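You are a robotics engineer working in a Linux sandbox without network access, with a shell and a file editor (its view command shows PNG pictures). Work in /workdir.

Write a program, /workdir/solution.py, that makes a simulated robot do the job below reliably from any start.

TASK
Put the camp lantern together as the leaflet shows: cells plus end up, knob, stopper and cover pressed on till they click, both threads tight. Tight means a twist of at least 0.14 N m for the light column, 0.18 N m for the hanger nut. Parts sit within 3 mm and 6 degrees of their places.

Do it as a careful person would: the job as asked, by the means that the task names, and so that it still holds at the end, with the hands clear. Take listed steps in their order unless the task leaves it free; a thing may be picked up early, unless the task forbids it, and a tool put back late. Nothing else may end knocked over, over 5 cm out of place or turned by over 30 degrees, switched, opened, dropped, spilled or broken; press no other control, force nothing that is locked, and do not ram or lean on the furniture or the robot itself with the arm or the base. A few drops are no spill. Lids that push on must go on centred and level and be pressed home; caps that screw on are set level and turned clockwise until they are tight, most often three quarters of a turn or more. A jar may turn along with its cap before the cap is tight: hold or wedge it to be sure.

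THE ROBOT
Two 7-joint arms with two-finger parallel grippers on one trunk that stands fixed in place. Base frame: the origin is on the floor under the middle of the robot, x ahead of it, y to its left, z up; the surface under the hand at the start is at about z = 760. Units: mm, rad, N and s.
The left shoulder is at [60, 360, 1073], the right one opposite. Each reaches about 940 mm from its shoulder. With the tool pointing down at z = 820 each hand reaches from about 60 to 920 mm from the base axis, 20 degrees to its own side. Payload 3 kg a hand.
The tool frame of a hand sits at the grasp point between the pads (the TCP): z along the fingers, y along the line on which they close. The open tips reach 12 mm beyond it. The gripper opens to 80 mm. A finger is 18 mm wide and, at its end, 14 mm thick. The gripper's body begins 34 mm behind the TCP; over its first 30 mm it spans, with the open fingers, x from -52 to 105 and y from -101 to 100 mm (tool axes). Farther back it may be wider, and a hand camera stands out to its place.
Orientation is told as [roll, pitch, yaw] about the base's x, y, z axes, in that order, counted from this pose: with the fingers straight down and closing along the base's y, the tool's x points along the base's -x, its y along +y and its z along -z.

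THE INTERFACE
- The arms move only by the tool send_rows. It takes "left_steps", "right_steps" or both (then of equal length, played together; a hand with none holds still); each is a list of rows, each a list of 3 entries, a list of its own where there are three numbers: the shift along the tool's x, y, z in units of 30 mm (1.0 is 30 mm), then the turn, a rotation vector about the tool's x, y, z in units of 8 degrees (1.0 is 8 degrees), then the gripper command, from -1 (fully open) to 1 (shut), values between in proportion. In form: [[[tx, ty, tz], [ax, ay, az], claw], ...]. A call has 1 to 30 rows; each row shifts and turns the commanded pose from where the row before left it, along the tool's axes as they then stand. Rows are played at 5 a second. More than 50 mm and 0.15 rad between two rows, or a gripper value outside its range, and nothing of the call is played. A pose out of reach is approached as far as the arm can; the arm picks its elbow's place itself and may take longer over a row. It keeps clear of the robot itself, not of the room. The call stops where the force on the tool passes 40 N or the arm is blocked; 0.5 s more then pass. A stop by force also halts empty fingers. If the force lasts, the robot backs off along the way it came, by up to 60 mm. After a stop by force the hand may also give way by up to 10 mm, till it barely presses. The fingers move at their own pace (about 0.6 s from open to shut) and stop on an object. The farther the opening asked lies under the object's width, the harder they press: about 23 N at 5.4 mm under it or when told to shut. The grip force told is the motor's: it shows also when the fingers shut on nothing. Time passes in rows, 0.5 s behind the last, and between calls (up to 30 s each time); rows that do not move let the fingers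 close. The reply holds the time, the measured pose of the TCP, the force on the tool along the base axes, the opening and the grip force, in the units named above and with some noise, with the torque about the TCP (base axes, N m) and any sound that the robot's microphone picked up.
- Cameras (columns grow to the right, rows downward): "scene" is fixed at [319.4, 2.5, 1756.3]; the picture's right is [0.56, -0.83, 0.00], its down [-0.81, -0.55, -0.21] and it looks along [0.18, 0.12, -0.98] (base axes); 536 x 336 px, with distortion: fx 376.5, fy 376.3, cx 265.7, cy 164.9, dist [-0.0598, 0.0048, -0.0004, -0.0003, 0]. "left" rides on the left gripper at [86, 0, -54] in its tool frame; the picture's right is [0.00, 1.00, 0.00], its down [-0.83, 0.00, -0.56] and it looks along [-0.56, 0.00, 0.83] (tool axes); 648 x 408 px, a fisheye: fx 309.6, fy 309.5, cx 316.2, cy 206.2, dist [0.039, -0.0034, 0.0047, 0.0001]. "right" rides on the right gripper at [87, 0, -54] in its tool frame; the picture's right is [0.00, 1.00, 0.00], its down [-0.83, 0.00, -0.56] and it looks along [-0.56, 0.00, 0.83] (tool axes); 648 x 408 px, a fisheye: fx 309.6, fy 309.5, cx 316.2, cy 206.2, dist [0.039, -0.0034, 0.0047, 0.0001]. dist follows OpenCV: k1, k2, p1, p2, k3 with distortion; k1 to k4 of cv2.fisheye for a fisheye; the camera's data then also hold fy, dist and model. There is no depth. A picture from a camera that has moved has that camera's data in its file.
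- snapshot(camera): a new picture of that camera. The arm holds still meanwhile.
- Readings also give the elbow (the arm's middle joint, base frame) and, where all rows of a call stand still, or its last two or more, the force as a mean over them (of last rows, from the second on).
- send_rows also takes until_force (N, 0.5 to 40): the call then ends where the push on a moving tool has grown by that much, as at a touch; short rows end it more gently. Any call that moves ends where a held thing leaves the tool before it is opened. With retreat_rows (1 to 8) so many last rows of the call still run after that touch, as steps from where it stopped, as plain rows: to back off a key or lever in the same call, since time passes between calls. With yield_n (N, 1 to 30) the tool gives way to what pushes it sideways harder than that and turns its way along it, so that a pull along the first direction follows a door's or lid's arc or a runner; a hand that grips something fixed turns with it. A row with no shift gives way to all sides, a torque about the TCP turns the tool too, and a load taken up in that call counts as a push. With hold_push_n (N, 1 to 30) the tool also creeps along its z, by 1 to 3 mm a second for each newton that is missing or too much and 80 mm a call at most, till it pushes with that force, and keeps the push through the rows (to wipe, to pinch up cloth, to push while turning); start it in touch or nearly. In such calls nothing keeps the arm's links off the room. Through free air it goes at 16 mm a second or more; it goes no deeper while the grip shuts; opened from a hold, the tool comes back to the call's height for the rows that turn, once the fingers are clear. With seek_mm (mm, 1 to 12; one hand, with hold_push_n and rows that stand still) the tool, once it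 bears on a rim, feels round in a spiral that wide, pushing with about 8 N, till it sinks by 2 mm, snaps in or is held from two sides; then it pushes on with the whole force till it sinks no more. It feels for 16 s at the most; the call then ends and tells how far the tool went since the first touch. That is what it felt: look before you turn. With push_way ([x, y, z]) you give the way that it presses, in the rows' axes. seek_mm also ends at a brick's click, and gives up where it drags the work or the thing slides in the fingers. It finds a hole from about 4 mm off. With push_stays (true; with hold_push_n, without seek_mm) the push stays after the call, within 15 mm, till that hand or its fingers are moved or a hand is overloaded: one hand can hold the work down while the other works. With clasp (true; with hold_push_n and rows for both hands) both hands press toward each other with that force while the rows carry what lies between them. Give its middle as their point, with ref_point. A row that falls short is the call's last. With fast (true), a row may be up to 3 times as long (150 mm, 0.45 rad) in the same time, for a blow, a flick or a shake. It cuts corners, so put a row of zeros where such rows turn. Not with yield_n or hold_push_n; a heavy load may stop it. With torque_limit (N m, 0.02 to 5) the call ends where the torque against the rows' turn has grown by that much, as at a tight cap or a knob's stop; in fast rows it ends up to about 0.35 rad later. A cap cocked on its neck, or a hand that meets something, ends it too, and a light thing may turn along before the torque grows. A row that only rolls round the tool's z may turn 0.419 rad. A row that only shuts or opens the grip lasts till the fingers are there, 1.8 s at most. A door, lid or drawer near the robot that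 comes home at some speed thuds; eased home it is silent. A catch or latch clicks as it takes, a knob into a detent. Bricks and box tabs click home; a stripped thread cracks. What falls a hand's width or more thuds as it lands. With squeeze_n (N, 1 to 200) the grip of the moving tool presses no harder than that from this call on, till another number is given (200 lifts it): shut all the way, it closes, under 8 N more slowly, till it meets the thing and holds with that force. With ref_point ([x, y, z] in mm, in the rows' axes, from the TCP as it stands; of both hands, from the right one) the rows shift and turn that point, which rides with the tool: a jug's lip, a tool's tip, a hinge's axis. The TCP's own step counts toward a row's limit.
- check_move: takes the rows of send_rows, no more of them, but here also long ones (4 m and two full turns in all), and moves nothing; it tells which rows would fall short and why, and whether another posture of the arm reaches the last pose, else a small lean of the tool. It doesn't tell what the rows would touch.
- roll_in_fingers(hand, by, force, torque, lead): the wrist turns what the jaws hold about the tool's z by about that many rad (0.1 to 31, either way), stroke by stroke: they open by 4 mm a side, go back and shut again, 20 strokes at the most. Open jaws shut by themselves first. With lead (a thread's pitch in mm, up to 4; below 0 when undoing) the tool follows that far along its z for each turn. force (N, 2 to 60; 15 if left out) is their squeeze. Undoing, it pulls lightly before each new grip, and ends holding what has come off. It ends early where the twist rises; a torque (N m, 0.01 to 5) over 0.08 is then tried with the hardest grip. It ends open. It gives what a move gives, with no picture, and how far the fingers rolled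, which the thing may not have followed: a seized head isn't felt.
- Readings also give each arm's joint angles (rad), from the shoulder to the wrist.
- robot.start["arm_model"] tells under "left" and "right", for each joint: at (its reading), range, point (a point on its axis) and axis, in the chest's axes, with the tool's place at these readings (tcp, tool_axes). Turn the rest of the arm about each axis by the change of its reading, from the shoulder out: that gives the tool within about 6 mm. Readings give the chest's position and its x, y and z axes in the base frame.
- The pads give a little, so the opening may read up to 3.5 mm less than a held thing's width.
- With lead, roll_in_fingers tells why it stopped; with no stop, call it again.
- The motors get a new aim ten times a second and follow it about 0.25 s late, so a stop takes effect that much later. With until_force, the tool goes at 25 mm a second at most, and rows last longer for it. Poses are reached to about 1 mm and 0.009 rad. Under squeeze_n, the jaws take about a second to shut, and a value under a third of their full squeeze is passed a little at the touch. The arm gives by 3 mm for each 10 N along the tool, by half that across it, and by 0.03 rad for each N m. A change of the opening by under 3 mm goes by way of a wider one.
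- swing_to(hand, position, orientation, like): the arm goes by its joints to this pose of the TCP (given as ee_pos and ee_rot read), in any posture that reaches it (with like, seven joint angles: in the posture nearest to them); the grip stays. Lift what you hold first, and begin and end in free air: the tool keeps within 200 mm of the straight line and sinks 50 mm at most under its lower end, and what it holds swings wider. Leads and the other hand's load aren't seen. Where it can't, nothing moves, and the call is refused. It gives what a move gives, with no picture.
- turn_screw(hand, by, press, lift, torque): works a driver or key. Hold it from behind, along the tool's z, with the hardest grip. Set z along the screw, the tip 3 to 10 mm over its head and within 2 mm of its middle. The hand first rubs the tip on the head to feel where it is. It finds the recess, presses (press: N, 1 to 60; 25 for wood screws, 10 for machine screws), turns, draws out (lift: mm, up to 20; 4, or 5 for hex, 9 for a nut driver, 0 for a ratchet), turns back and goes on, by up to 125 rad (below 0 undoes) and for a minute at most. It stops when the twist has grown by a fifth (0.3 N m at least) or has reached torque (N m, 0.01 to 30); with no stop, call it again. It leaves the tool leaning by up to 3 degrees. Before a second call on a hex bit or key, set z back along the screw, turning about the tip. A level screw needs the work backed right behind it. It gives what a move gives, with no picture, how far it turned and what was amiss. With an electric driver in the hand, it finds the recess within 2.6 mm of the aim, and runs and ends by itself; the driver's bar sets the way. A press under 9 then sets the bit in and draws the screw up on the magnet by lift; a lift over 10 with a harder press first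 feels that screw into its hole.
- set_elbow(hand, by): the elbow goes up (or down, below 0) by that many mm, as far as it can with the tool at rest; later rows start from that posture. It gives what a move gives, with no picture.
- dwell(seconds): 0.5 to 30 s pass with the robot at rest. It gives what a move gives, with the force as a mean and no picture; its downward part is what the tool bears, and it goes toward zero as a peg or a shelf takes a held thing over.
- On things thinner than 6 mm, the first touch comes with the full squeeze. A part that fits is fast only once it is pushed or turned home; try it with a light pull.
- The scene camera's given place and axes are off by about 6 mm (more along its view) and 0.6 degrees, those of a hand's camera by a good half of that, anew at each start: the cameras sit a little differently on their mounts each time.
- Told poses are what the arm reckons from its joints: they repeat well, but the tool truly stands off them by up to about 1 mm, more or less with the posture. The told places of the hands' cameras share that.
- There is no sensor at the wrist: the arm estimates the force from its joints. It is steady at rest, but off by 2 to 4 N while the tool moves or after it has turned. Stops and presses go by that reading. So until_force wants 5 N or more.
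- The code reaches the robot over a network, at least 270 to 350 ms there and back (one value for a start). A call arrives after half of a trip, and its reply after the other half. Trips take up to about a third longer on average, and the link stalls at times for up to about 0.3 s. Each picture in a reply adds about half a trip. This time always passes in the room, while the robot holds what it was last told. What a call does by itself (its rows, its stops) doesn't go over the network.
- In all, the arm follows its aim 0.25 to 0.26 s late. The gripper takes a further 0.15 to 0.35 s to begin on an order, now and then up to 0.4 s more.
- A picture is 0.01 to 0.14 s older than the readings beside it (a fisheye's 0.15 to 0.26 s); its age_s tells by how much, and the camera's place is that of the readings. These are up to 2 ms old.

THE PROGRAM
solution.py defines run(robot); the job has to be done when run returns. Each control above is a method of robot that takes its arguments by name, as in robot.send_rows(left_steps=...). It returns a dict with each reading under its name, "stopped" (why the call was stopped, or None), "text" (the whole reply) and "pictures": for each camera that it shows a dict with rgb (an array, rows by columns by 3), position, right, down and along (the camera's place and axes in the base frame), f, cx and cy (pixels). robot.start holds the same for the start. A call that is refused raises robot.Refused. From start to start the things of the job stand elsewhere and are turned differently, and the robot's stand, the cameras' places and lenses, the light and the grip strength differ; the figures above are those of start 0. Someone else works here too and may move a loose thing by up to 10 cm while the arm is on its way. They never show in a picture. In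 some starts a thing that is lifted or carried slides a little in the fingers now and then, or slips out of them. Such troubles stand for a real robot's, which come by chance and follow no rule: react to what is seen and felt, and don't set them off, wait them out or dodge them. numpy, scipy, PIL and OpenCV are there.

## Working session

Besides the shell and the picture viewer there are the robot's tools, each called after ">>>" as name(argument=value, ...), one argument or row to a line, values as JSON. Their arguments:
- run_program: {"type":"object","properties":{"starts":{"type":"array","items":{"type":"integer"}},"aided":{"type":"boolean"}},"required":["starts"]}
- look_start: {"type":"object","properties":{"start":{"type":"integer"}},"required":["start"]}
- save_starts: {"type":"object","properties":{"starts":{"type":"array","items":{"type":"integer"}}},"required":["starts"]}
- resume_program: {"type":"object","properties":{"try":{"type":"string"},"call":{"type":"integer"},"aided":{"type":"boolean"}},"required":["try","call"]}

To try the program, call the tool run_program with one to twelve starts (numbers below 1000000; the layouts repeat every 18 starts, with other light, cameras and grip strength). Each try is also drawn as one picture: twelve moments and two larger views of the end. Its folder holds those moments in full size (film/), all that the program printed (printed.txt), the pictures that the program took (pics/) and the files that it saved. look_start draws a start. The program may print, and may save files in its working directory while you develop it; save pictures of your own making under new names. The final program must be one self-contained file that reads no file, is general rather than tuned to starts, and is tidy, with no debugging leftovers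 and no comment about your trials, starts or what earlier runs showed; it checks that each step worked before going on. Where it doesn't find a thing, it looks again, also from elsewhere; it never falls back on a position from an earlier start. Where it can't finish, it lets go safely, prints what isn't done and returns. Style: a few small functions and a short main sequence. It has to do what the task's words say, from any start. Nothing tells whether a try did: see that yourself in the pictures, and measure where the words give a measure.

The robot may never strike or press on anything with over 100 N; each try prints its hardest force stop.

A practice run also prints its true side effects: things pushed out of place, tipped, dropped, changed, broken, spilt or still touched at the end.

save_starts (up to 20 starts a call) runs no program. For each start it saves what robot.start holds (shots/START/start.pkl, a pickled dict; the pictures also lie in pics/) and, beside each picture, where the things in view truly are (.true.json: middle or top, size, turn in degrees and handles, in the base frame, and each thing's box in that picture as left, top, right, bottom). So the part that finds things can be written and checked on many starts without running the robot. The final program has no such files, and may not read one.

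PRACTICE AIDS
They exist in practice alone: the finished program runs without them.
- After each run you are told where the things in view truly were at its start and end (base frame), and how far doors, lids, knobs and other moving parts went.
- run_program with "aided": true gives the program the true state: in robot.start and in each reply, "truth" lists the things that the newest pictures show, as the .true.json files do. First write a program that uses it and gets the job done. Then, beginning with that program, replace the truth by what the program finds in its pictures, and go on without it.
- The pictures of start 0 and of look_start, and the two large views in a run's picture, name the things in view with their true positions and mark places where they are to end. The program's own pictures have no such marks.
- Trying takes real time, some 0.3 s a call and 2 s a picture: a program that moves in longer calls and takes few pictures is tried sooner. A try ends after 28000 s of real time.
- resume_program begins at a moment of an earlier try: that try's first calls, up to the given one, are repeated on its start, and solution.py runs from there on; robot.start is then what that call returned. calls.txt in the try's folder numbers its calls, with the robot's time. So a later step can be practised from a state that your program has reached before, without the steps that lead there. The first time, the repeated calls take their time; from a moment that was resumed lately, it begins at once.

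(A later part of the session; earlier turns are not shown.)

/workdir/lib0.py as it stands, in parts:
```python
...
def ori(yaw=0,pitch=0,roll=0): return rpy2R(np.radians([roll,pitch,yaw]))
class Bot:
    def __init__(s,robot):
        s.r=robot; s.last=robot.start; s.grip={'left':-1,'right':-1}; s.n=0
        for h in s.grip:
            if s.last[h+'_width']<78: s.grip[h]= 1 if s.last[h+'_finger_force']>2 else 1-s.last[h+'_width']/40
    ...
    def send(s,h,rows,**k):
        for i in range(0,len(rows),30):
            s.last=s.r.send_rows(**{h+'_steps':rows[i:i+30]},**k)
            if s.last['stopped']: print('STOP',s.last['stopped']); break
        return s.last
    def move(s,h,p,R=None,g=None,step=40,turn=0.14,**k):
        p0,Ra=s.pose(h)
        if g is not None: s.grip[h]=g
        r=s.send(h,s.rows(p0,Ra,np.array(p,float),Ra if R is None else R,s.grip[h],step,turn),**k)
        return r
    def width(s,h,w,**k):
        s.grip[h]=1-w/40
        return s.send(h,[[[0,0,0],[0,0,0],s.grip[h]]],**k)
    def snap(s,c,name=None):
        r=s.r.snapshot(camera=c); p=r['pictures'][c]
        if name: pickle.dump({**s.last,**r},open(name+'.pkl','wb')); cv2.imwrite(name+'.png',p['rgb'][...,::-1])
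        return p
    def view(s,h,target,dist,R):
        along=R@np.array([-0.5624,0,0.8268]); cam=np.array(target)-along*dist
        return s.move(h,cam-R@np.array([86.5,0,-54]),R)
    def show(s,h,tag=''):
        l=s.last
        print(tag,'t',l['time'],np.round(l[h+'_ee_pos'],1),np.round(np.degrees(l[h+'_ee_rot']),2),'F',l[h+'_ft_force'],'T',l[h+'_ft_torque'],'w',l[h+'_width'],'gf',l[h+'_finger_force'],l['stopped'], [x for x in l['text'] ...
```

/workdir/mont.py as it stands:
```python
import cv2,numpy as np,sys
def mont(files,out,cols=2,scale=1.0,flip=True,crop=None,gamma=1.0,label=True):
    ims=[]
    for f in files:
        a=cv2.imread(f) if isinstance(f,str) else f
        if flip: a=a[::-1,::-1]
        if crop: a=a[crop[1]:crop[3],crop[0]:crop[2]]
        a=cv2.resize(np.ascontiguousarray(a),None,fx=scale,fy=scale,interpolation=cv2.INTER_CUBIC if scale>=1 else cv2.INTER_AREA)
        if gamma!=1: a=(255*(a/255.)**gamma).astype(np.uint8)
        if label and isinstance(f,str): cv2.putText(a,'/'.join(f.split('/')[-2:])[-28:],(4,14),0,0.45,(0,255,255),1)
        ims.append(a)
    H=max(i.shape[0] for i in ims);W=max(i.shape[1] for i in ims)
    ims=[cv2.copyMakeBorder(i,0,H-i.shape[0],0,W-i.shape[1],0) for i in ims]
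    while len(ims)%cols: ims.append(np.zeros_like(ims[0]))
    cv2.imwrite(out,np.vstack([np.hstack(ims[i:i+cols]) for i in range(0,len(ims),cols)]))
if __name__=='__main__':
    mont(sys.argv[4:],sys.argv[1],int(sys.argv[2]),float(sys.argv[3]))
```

View /workdir/v/a.png

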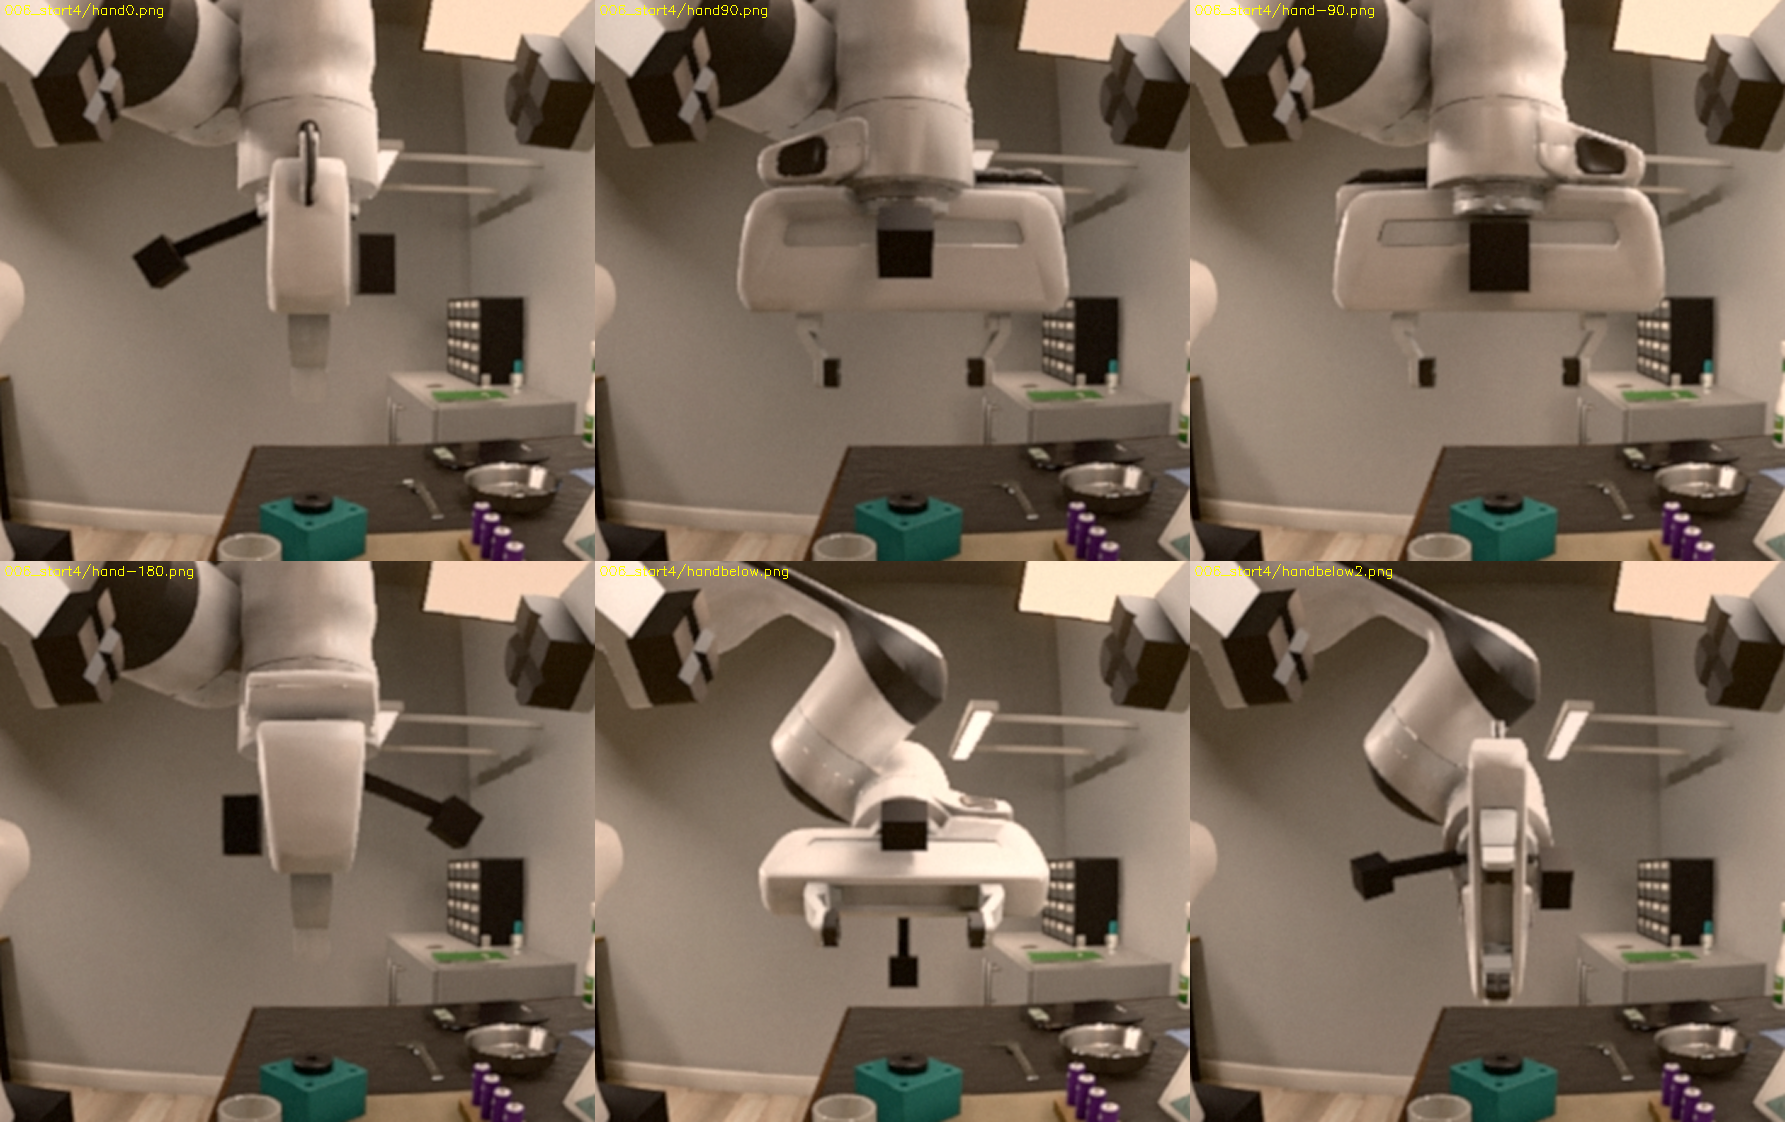

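View /workdir/v/b.png

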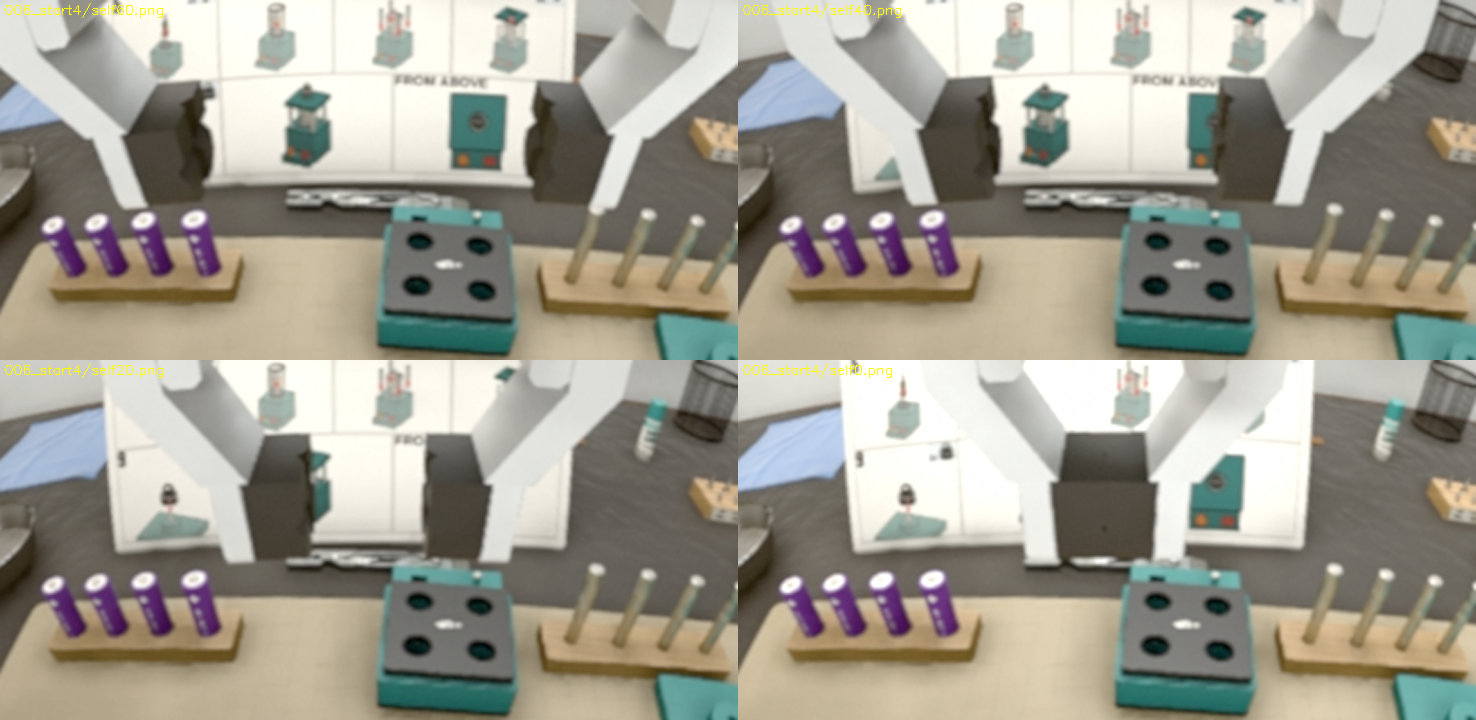

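```bash
cd /workdir; cat > vis0.py <<'EOF'
import numpy as np, cv2, pickle
from collections import namedtuple
from scipy.spatial.transform import Rotation as Rot
np.set_printoptions(suppress=True,precision=2,linewidth=200)
def frame(p=(0,0,0),R=np.eye(3)):
    T=np.eye(4);T[:3,:3]=R;T[:3,3]=p;return T
def step(v): return frame(v[:3],Rot.from_rotvec(v[3:6]).as_matrix())
def apply(T,X): return np.asarray(X)@T[:3,:3].T+T[:3,3]
inv=np.linalg.inv
def rz(d): return Rot.from_euler('z',d,degrees=True).as_matrix()
class View:
    def __init__(s,pic,mount=np.eye(4)):
        s.pic=pic;s.rgb=pic['rgb'];s.img=pic['rgb'].astype(np.float32)
        R=np.array([pic['right'],pic['down'],pic['along']],float).T
        s.told=frame(pic['position'],Rot.from_matrix(R).as_matrix());s.mount=mount
        s.f=np.array([pic['f'],pic['fy']]);s.c=np.array([pic['cx'],pic['cy']],float);s.k=pic['dist']
    @property
    def pose(s): return s.told@s.mount
    def lens(s,P):
        r=np.hypot(P[...,0],P[...,1])+1e-9;t=np.arctan2(r,P[...,2]);t2=t*t;k=s.k
        return P[...,:2]*(t*(1+t2*(k[0]+t2*(k[1]+t2*(k[2]+t2*k[3]))))/r)[...,None]*s.f+s.c
    def project(s,X): return s.lens(apply(inv(s.pose),X))
    def rays(s,uv):
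        d=(np.asarray(uv,float)-s.c)/s.f;r=np.linalg.norm(d,axis=-1,keepdims=True)+1e-9;t=r.copy();k=s.k
        for _ in range(8): t2=t*t;t=r/(1+t2*(k[0]+t2*(k[1]+t2*(k[2]+t2*k[3]))))
        return np.concatenate([d/r*np.sin(t),np.cos(t)],-1)@s.pose[:3,:3].T
    def onplane(s,uv,z):
        d=s.rays(uv);p=s.pose[:3,3];return p+d*((z-p[2])/d[...,2:])
    def sample(s,uv,img=None):
        sh=uv.shape[:-1];m=uv.reshape(sh[0],-1,2).astype(np.float32)
        return cv2.remap(s.img if img is None else img,m,None,cv2.INTER_CUBIC,borderMode=cv2.BORDER_REPLICATE).reshape(*sh,-1)
def load(f,mount=np.eye(4)):
    d=pickle.load(open(f,'rb'));v=View(list(d['pictures'].values())[0],mount);v.d=d;return v
def ortho(v,T,xr,yr,res=0.2):
    """picture of the plane z=0 of frame T"""
    x,y=np.meshgrid(np.arange(*xr,res),np.arange(*yr,res)[::-1])
    return np.clip(v.sample(v.project(apply(T,np.stack([x,y,0*x],-1)))),0,255).astype(np.uint8)
def ring(x,y,a,b,r,gap=2.):
    pts=[];nr=[]
    for q in range(4):
        ang=q*np.pi/2;c=np.array([[a-r,b-r],[r-a,b-r],[r-a,r-b],[a-r,r-b],[a-r,b-r]])
        n=max(1,int(np.ceil(r*np.pi/2/min(gap,r*.3+.2))))
        for t in ang+(np.arange(n)+.5)/n*np.pi/2:
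            u=np.array([np.cos(t),np.sin(t)]);pts.append(c[q]+r*u);nr.append(u)
        L=np.linalg.norm(c[q+1]-c[q]);n=int(L/gap);u=np.array([np.cos(ang+np.pi/2),np.sin(ang+np.pi/2)])
        for t in (np.arange(n)+.5)/max(n,1): pts.append(c[q]+(c[q+1]-c[q])*t+r*u);nr.append(u)
    return np.array(pts)+[x,y],np.array(nr)
def find_edges(v,uv,n,L,tint=None):
    s=np.arange(-L-1,L+1.01,.5);t=n[:,::-1]*[1,-1]
    prof=sum(v.sample(uv[:,None]+n[:,None]*s[None,:,None]+t[:,None]*o) for o in(-1,0,1))/3
    g=(prof[:,2:]-prof[:,:-2]);s=s[1:-1]
    g=np.linalg.norm(g,axis=-1) if tint is None else -(g@np.array(tint,float))
    g=cv2.GaussianBlur(g.astype(np.float32),(5,1),1.)
    peak=(g[:,1:-1]>=g[:,2:])&(g[:,1:-1]>g[:,:-2])
    sc=np.where(peak,g[:,1:-1],0)*np.exp(-.5*(s[1:-1]/(L*.8))**2)
    i=sc.argmax(1)+1;k=np.arange(len(i));a,b,c=g[k,i-1],g[k,i],g[k,i+1]
    off=s[i]+.25*(a-c)/np.minimum(a-2*b+c,-1e-6)
    return np.where(sc.max(1)>0,off,0),np.where(sc.max(1)>0,b,0)
EOF
cat > m1.py <<'EOF'
from vis0 import *
from scipy.optimize import least_squares
import sys
d='runs/005_start0/'
B=[load(d+f'base{i}.pkl') for i in range(5)]+[load(d+'col0.pkl'),load(d+'col1.pkl')]
C=[load(d+f'cover{i}.pkl') for i in range(4)]
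def bm(p):
    out=[]
    for sx in(-1,1):
        for sy in(-1,1):
            P,N=ring(0,0,9.75,9.75,9.75);out.append((np.c_[P*p[1]/9.75+[sx*p[0],sy*p[0]],0*P[:,0]],N))
    return out
def cm(p):
    out=[]
    for sx in(-1,1):
        for sy in(-1,1):
            P,N=ring(0,0,5.5,5.5,5.5);out.append((np.c_[P*p[1]/5.5+[sx*p[0],sy*p[0]],0*P[:,0]],N))
    P,N=ring(0,0,9,9,9);out.append((np.c_[P*p[2]/9,0*P[:,0]+p[3]],N))
    return out
def pose(q): return frame(q[:3],rz(q[3]))
x=np.r_[np.zeros(6),528.2,54.2,804,82,21,9.75,439,353,824,149,35,5.5,9,14]
def groups(x):
    return [(B,pose(x[6:10]),bm(x[10:12])),(C,pose(x[12:16]),cm(x[16:20]))]
for it,L in enumerate([9,7,5,4,3,2,2,2]):
    M=step(x[:6]*[1,1,1,.01,.01,.01]);obs=[]
    for vs,T,m in groups(x):
        P=np.vstack([a for a,b in m]);N=np.vstack([b for a,b in m]);Tn=np.c_[-N[:,1],N[:,0],0*N[:,0]]
        for v in vs:
            v.mount=M;uv=v.project(apply(T,P));t=v.project(apply(T,P+Tn*.1))-uv;n=t[:,::-1]*[1,-1];n/=np.linalg.norm(n,axis=1)[:,None]
            n*=np.sign(((v.project(apply(T,P+np.c_[N,0*N[:,0]]*.1))-uv)*n).sum(1))[:,None]
            off,g=find_edges(v,uv,n,L,[-.6,-.3,-.3]);obs.append((uv+n*off[:,None],n,(g>5)*1.))
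    def res(x,split=False):
        M=step(x[:6]*[1,1,1,.01,.01,.01]);r=[];k=0
        for vs,T,m in groups(x):
            P=apply(T,np.vstack([a for a,b in m]))
            for v in vs:
                v.mount=M;q,n,w=obs[k];k+=1;r.append(((v.project(P)-q)*n).sum(1)*w)
        return r if split else np.concatenate(r+[x[:6]*.05])
    x=least_squares(res,x,loss='cauchy',f_scale=max(.5,L/4)).x
    print(x,np.array([np.median(abs(r)) for r in res(x,True)]))
M=step(x[:6]*[1,1,1,.01,.01,.01]);pickle.dump((M,pose(x[6:10]),pose(x[12:16])),open('m0left.pkl','wb'))
EOF
python3 m1.py
```

```text
[  0.19   0.51  -0.24  -0.15  -0.11  -0.24 527.71  53.31 802.84  81.78  21.03   9.65 438.64 352.16 823.51 149.17  32.98   4.79   8.87  14.31] [0.37 0.28 0.25 0.21 0.16 0.25 0.23 0.56 0.49 0.34 0.3 ]
[  0.24   0.64  -0.35  -0.1   -0.13  -0.24 527.71  53.31 802.9   81.77  21.04   9.71 438.67 352.17 823.54 149.16  32.98   5.21   8.93  14.31] [0.35 0.25 0.23 0.21 0.13 0.18 0.2  0.23 0.24 0.19 0.19]
[  0.23   0.66  -0.36  -0.09  -0.13  -0.24 527.71  53.3  802.9   81.77  21.04   9.71 438.67 352.16 823.54 149.16  32.98   5.21   8.94  14.32] [0.34 0.26 0.24 0.21 0.14 0.18 0.2  0.24 0.23 0.19 0.18]
[  0.23   0.68  -0.37  -0.08  -0.12  -0.23 527.71  53.3  802.91  81.77  21.04   9.71 438.67 352.16 823.54 149.16  32.98   5.21   8.94  14.31] [0.34 0.25 0.24 0.21 0.13 0.17 0.2  0.23 0.24 0.18 0.18]
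[  0.23   0.7   -0.38  -0.07  -0.12  -0.23 527.71  53.3  802.92  81.77  21.04   9.71 438.67 352.16 823.56 149.15  32.98   5.2    8.94  14.31] [0.35 0.26 0.24 0.21 0.13 0.17 0.2  0.22 0.24 0.17 0.17]
[  0.21   0.73  -0.4   -0.05  -0.12  -0.23 527.71  53.29 802.95  81.77  21.05   9.71 438.67 352.16 823.57 149.15  32.98   5.2    8.94  14.31] [0.34 0.26 0.25 0.21 0.13 0.16 0.19 0.23 0.24 0.17 0.16]
[  0.22   0.74  -0.4   -0.05  -0.12  -0.23 527.71  53.29 802.94  81.77  21.05   9.71 438.67 352.16 823.57 149.15  32.98   5.2    8.94  14.3 ] [0.34 0.26 0.24 0.21 0.13 0.16 0.2  0.21 0.24 0.17 0.16]
[  0.22   0.74  -0.41  -0.05  -0.12  -0.23 527.71  53.29 802.94  81.77  21.05   9.71 438.67 352.16 823.57 149.15  32.98   5.2    8.94  14.31] [0.35 0.26 0.25 0.21 0.12 0.16 0.2  0.21 0.24 0.17 0.16]
```

```bash
cd /workdir; cat > m2.py <<'EOF'
from vis0 import *
from mont import mont
M,TB,TC=pickle.load(open('m0left.pkl','rb'))
d='runs/005_start0/'
B=[load(d+f'base{i}.pkl',M) for i in range(5)]+[load(d+'col0.pkl',M)]
def grid(im,xr,yr,res,st=10):
    im=(255*(im[...,::-1]/255.)**.7).astype(np.uint8).copy()
    for x in range(int(np.ceil(xr[0]/st)*st),int(xr[1]),st):
        for y in range(int(np.ceil(yr[0]/st)*st),int(yr[1]),st):
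            cv2.circle(im,(int((x-xr[0])/res),int((yr[1]-y)/res)-1),1,(0,0,255) if x and y else (255,0,0),-1)
    return im
xr=(-55,55);yr=(-90,-30)
ims=[grid(ortho(v,TB@frame([0,0,-16]),xr,yr,.15),xr,yr,.15) for v in B]
mont(ims,'v/a.png',2,1,flip=False)
EOF
python3 m2.py
```

```text
(no output)
```

View /workdir/v/a.png

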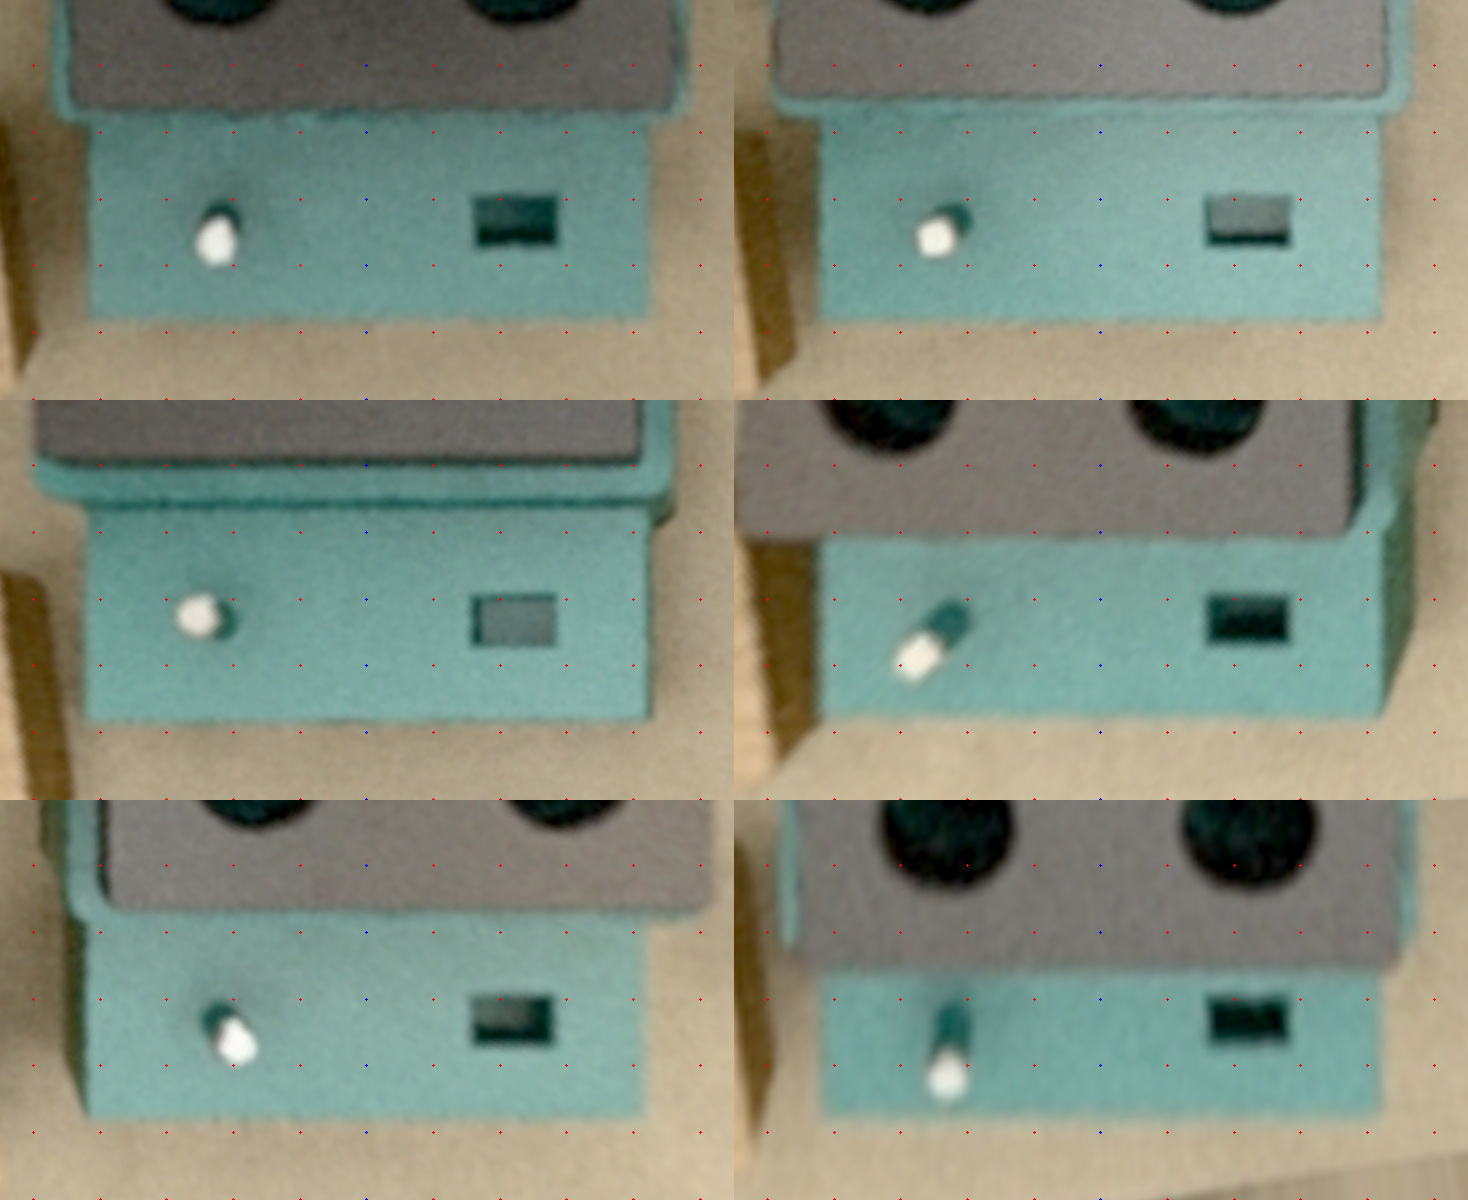

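```bash
cd /workdir; python3 - <<'EOF'
s=open('lib0.py').read()
s=s.replace("s.r=robot;","s.cmd={}; s.r=robot;")
s=s.replace("""        p0,Ra=s.pose(h)
""","""        p0,Ra=s.cmd.get(h) or s.pose(h)
        s.cmd[h]=(np.array(p,float),Ra if R is None else R)
""").replace("print('STOP',s.last['stopped']); break","print('STOP',s.last['stopped']); s.cmd.pop(h,None); break")
open('lib0.py','w').write(s)
EOF
cat > solution.py <<'EOF'
import sys; sys.path.insert(0,'/workdir')
from lib0 import *
np.set_printoptions(suppress=True,precision=2,linewidth=200)
def run(robot):
    b=Bot(robot)
    def study(h,name,p,yaw,w,d=170):
        o='left' if h=='right' else 'right'; sg=1 if h=='left' else -1
        p=np.array(p,float); up=np.r_[p[:2],1000]
        b.move(o,[450,-sg*330,1060],ori(sg*60))
        b.move(h,up,ori(yaw),g=1-w/40); b.move(h,p+[0,0,60]); b.snap(h,name+'_pre'); b.move(h,p,step=15); b.width(h,0); b.width(h,0); b.show(h,name); b.snap(h,name+'_grip')
        b.move(h,up,step=25); b.move(h,[450,sg*60,1030],ori(-sg*90*0)); b.show(h,name); b.snap(h,name+'_own')
        b.view(o,[450,sg*60,1010],d+20,ori(sg*90,-50)); 
        b.move(h,[450,sg*60,1030],ori(sg*90));b.snap(o,name+'_side')
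        b.move(h,[450,sg*60,1030],ori(0));b.snap(o,name+'_side2')
        b.move(h,[450,sg*60,1030],ori(0,0,-sg*55)); b.snap(o,name+'_below')
        b.move(o,[450,-sg*330,1060],ori(sg*60))
        b.move(h,up,ori(yaw)); b.move(h,p+[0,0,15]); b.move(h,p+[0,0,.3],step=4); b.width(h,w); b.show(h,name); b.move(h,up)
    study('left','stopper',[387,134,786],-63,34)
    study('left','column',[432,53,826],0,40,200)
    study('left','nut',[377,80,782],-66+90,45)
    study('left','cover',[439,353,838],-31,70,230)
    study('right','roof',[446,-85,792],90,55,220)
    study('right','knob',[310,-158,774],90,40)
    study('right','globe',[329,-90,825],60,76,220)
    study('right','rod',[592,-109,840],90,30,220)
EOF
```

```text
(no output)
```

>>> run_program(
  starts=[0],
)

```text
start 0: the program ran to its end; ended at 331 s after 192 calls; force stops 5, the hardest at 40 N; side effects: none; picture: runs/007_start0/film.png
truly, at the start (base frame, mm): lantern base middle [544.0, 52.0, 785.0], turned 82.0 degrees; purple cell middle [591.0, 382.0, 799.0], turned 165.0 degrees; purple cell middle [552.0, 357.0, 799.0], turned 157.0 degrees; purple cell middle [592.0, 271.0, 799.0], turned -90.0 degrees; purple cell middle [608.0, 153.0, 799.0], turned 41.0 degrees; frosted globe middle [329.0, -90.0, 803.0], turned -124.0 degrees; guard rod middle [592.0, -33.0, 808.0], turned -90.0 degrees; guard rod middle [592.0, -71.0, 808.0], turned -90.0 degrees; guard rod middle [592.0, -109.0, 808.0], turned -90.0 degrees; guard rod middle [592.0, -147.0, 808.0], turned -90.0 degrees; lantern roof middle [446.0, -85.0, 778.0], turned 85.0 degrees; dimmer knob middle [310.0, -158.0, 768.0], turned -175.0 degrees; port stopper middle [387.0, 134.0, 776.0], turned -153.0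 degrees; battery cover middle [439.0, 353.0, 802.0], turned 149.0 degrees; light column middle [432.0, 53.0, 813.0], turned -177.0 degrees; hanger nut middle [377.0, 80.0, 783.0], turned -66.0 degrees
truly, at the end (base frame, mm): lantern base middle [544.0, 52.0, 785.0], turned 82.0 degrees; purple cell middle [591.0, 382.0, 799.0], turned 165.0 degrees; purple cell middle [552.0, 357.0, 799.0], turned 157.0 degrees; purple cell middle [592.0, 271.0, 799.0], turned -90.0 degrees; purple cell middle [608.0, 153.0, 799.0], turned 41.0 degrees; frosted globe middle [329.0, -90.0, 803.0], turned -124.0 degrees; guard rod middle [592.0, -33.0, 808.0], turned -90.0 degrees; guard rod middle [592.0, -71.0, 808.0], turned -90.0 degrees; guard rod middle [592.0, -109.0, 808.0], turned -90.0 degrees; guard rod middle [592.0, -147.0, 808.0], turned -90.0 degrees; lantern roof middle [449.0, -85.0, 778.0], turned 85.0 degrees; dimmer knob middle [310.0, -158.0, 768.0], turned -175.0 degrees; port stopper middle [387.0, 133.0, 776.0], turned -152.0 degrees; battery cover middle [440.0, 354.0, 802.0], turned 149.0 degrees; light column middle [431.0, 52.0, 813.0], turned -177.0 degrees; hanger nut middle [378.0, 81.0, 783.0], turned -66.0 degrees
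d its limit at 40 N (the readings are from after the stop); the commanded pose is now the measured one
nut t 116.6 [376.6  81.3 782.5] [ 0.11  0.   23.72] F [-1.0, -0.1, 1.0] T [-0.01, -0.25, 0.3] w 45.4 gf 0.1 None []
cover t 128.9 [439.6 353.8 840.1] [  0.4    0.   -31.51] F [-0.1, -0.3, -1.8] T [-0.08, -0.06, 0.16] w 47.8 gf 22.7 None []
cover t 134.2 [ 449.1   60.3 1030.1] [ 0.17 -0.11 -0.46] F [-1.2, -0.4, -1.4] T [-0.17, -0.06, 0.23] w 47.8 gf 23.2 None []
cover t 157.5 [439.7 354.2 839. ] [  0.23   0.11 -31.28] F [0.0, 0.2, -1.3] T [-0.13, 0.11, -0.01] w 69.8 gf 0.0 None []
STOP stopped in row 4 (right hand): the force on the tool passed its limit at 40 N (the readings are from after the stop); the commanded pose is now the measured one
roof t 169.9 [444.8 -82.4 804.3] [ 0.92 -0.23 89.61] F [1.9, -5.0, 0.3] T [0.72, 0.11, -0.02] w 0.0 gf 17.1 None []
roof t 176.1 [ 449.1  -59.6 1030.3] [-0.11  0.   -0.52] F [0.9, -2.7, 1.0] T [0.31, -0.04, 0.07] w 0.0 gf 17.3 None []
roof t 202.2 [447.  -85.2 803.7] [ 1.49  0.   90.18] F [2.4, -4.4, -1.1] T [0.51, 0.12, -0.05] w 54.6 gf 0.1 None []
STOP stopped in row 4 (right hand): the force on the tool passed its limit at 40 N (the readings are from after the stop); the commanded pose is now the measured one
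knob t 213.7 [ 310.1 -157.4  795.4] [-0.29  0.29 90.18] F [4.5, -5.2, 0.5] T [0.72, 0.31, -0.15] w 0.0 gf 18.0 None []
knob t 220.2 [ 450.4  -59.3 1029.6] [-0.29  0.11 -0.52] F [1.3, -1.1, 1.8] T [0.01, 0.11, 0.13] w 0.0 gf 18.0 None []
STOP stopped in row 3 (right hand): the force on the tool passed its limit at 40 N (the readings are from after the stop); the commanded pose is now the measured one
knob t 245.8 [ 310.4 -155.   792.5] [-1.49 -3.21 90.58] F [2.9, -4.4, 1.4] T [0.59, 0.3, -0.02] w 40.0 gf 0.1 None []
globe t 258.5 [329.1 -90.2 822.1] [-0.17  0.69 59.93] F [2.1, -2.4, -0.3] T [0.44, 0.08, 0.03] w 56.6 gf 22.6 None []
globe t 263.7 [ 450.9  -56.8 1026.8] [-0.8   0.17  0.23] F [-0.2, 0.0, 1.4] T [0.01, -0.03, 0.04] w 56.6 gf 22.8 None []
globe t 287.4 [329.5 -90.  822.3] [-0.29  0.8  59.82] F [1.5, -5.1, 0.8] T [0.68, 0.03, 0.09] w 75.5 gf 0.1 None []
rod t 299.2 [ 592.1 -109.1  836.4] [ 0.11  0.92 90.07] F [1.2, -4.4, -0.9] T [0.73, -0.02, 0.02] w 9.4 gf 22.8 None []
rod t 305.2 [ 450.9  -57.7 1026.1] [-0.74  0.17  0.23] F [0.5, -1.7, 1.3] T [0.4, 0.05, 0.07] w 9.4 gf 22.8 None []
rod t 329.3 [ 591.8 -108.9  837.1] [ 0.11  1.03 89.9 ] F [3.0, -4.0, 1.0] T [0.46, 0.31, 0.14] w 30.4 gf 0.1 None []
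```

```bash
cd /workdir; cat runs/007*/printed.txt
```

```text
STOP stopped in row 4 (left hand): the force on the tool passed its limit at 40 N (the readings are from after the stop); the commanded pose is now the measured one
stopper t 11.3 [387.  134.3 790.3] [  0.11  -0.11 -62.97] F [1.8, 0.1, -2.2] T [-0.13, -0.11, 0.12] w 19.4 gf 23.1 None []
stopper t 17.1 [ 449.9   58.7 1028.8] [ 0.17 -0.11 -0.29] F [-0.2, -1.0, 0.1] T [-0.08, -0.05, 0.13] w 19.4 gf 23.5 None []
stopper t 41.6 [387.  133.1 789.9] [  0.52   0.52 -62.68] F [1.4, 0.5, -1.4] T [-0.37, 0.01, 0.1] w 34.2 gf 0.1 None []
column t 53.5 [432.2  51.8 825.6] [0.23 0.06 0.  ] F [-0.9, -0.4, 3.0] T [-0.03, -0.13, 0.09] w 19.4 gf 22.9 None []
column t 57.2 [ 450.1   58.  1029.9] [0.17 0.11 0.  ] F [-0.6, 0.2, -1.0] T [-0.07, -0.14, 0.2] w 19.4 gf 22.9 None []
column t 80.0 [431.2  52.3 825.5] [0.29 0.23 0.  ] F [0.8, -1.1, 0.6] T [0.05, 0.05, 0.34] w 40.3 gf 0.0 None []
nut t 91.5 [376.2  79.1 781.5] [ 0.29  0.   23.89] F [-1.7, 0.1, 0.3] T [-0.06, -0.08, 0.12] w 27.4 gf 22.8 None []
nut t 96.3 [ 451.1   58.9 1029.1] [0.   0.11 0.29] F [-0.8, 0.2, -0.9] T [-0.27, -0.04, 0.27] w 27.4 gf 23.3 None []
STOP stopped in row 5 (left hand): the force on the tool passed its limit at 40 N (the readings are from after the stop); the commanded pose is now the measured one
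nut t 116.6 [376.6  81.3 782.5] [ 0.11  0.   23.72] F [-1.0, -0.1, 1.0] T [-0.01, -0.25, 0.3] w 45.4 gf 0.1 None []
cover t 128.9 [439.6 353.8 840.1] [  0.4    0.   -31.51] F [-0.1, -0.3, -1.8] T [-0.08, -0.06, 0.16] w 47.8 gf 22.7 None []
cover t 134.2 [ 449.1   60.3 1030.1] [ 0.17 -0.11 -0.46] F [-1.2, -0.4, -1.4] T [-0.17, -0.06, 0.23] w 47.8 gf 23.2 None []
cover t 157.5 [439.7 354.2 839. ] [  0.23   0.11 -31.28] F [0.0, 0.2, -1.3] T [-0.13, 0.11, -0.01] w 69.8 gf 0.0 None []
STOP stopped in row 4 (right hand): the force on the tool passed its limit at 40 N (the readings are from after the stop); the commanded pose is now the measured one
roof t 169.9 [444.8 -82.4 804.3] [ 0.92 -0.23 89.61] F [1.9, -5.0, 0.3] T [0.72, 0.11, -0.02] w 0.0 gf 17.1 None []
roof t 176.1 [ 449.1  -59.6 1030.3] [-0.11  0.   -0.52] F [0.9, -2.7, 1.0] T [0.31, -0.04, 0.07] w 0.0 gf 17.3 None []
roof t 202.2 [447.  -85.2 803.7] [ 1.49  0.   90.18] F [2.4, -4.4, -1.1] T [0.51, 0.12, -0.05] w 54.6 gf 0.1 None []
STOP stopped in row 4 (right hand): the force on the tool passed its limit at 40 N (the readings are from after the stop); the commanded pose is now the measured one
knob t 213.7 [ 310.1 -157.4  795.4] [-0.29  0.29 90.18] F [4.5, -5.2, 0.5] T [0.72, 0.31, -0.15] w 0.0 gf 18.0 None []
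knob t 220.2 [ 450.4  -59.3 1029.6] [-0.29  0.11 -0.52] F [1.3, -1.1, 1.8] T [0.01, 0.11, 0.13] w 0.0 gf 18.0 None []
STOP stopped in row 3 (right hand): the force on the tool passed its limit at 40 N (the readings are from after the stop); the commanded pose is now the measured one
knob t 245.8 [ 310.4 -155.   792.5] [-1.49 -3.21 90.58] F [2.9, -4.4, 1.4] T [0.59, 0.3, -0.02] w 40.0 gf 0.1 None []
globe t 258.5 [329.1 -90.2 822.1] [-0.17  0.69 59.93] F [2.1, -2.4, -0.3] T [0.44, 0.08, 0.03] w 56.6 gf 22.6 None []
globe t 263.7 [ 450.9  -56.8 1026.8] [-0.8   0.17  0.23] F [-0.2, 0.0, 1.4] T [0.01, -0.03, 0.04] w 56.6 gf 22.8 None []
globe t 287.4 [329.5 -90.  822.3] [-0.29  0.8  59.82] F [1.5, -5.1, 0.8] T [0.68, 0.03, 0.09] w 75.5 gf 0.1 None []
rod t 299.2 [ 592.1 -109.1  836.4] [ 0.11  0.92 90.07] F [1.2, -4.4, -0.9] T [0.73, -0.02, 0.02] w 9.4 gf 22.8 None []
rod t 305.2 [ 450.9  -57.7 1026.1] [-0.74  0.17  0.23] F [0.5, -1.7, 1.3] T [0.4, 0.05, 0.07] w 9.4 gf 22.8 None []
rod t 329.3 [ 591.8 -108.9  837.1] [ 0.11  1.03 89.9 ] F [3.0, -4.0, 1.0] T [0.46, 0.31, 0.14] w 30.4 gf 0.1 None []
```

```bash
cd /workdir; python3 -c "
from mont import mont
d='runs/007_start0/'
mont([d+f'{n}_{s}.png' for n in ('stopper','column','nut') for s in ('own','side','side2','below')],'v/a.png',4,2.2,crop=(230,30,430,290),gamma=.75)
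mont([d+f'{n}_{s}.png' for n in ('cover','globe','rod') for s in ('own','side','side2','below')],'v/b.png',4,1.5,crop=(180,30,480,340),gamma=.75)
mont([d+f'{n}_grip.png' for n in ('stopper','roof','knob')],'v/c.png',3,.9,gamma=.75)
"
```

```text
(no output)
```

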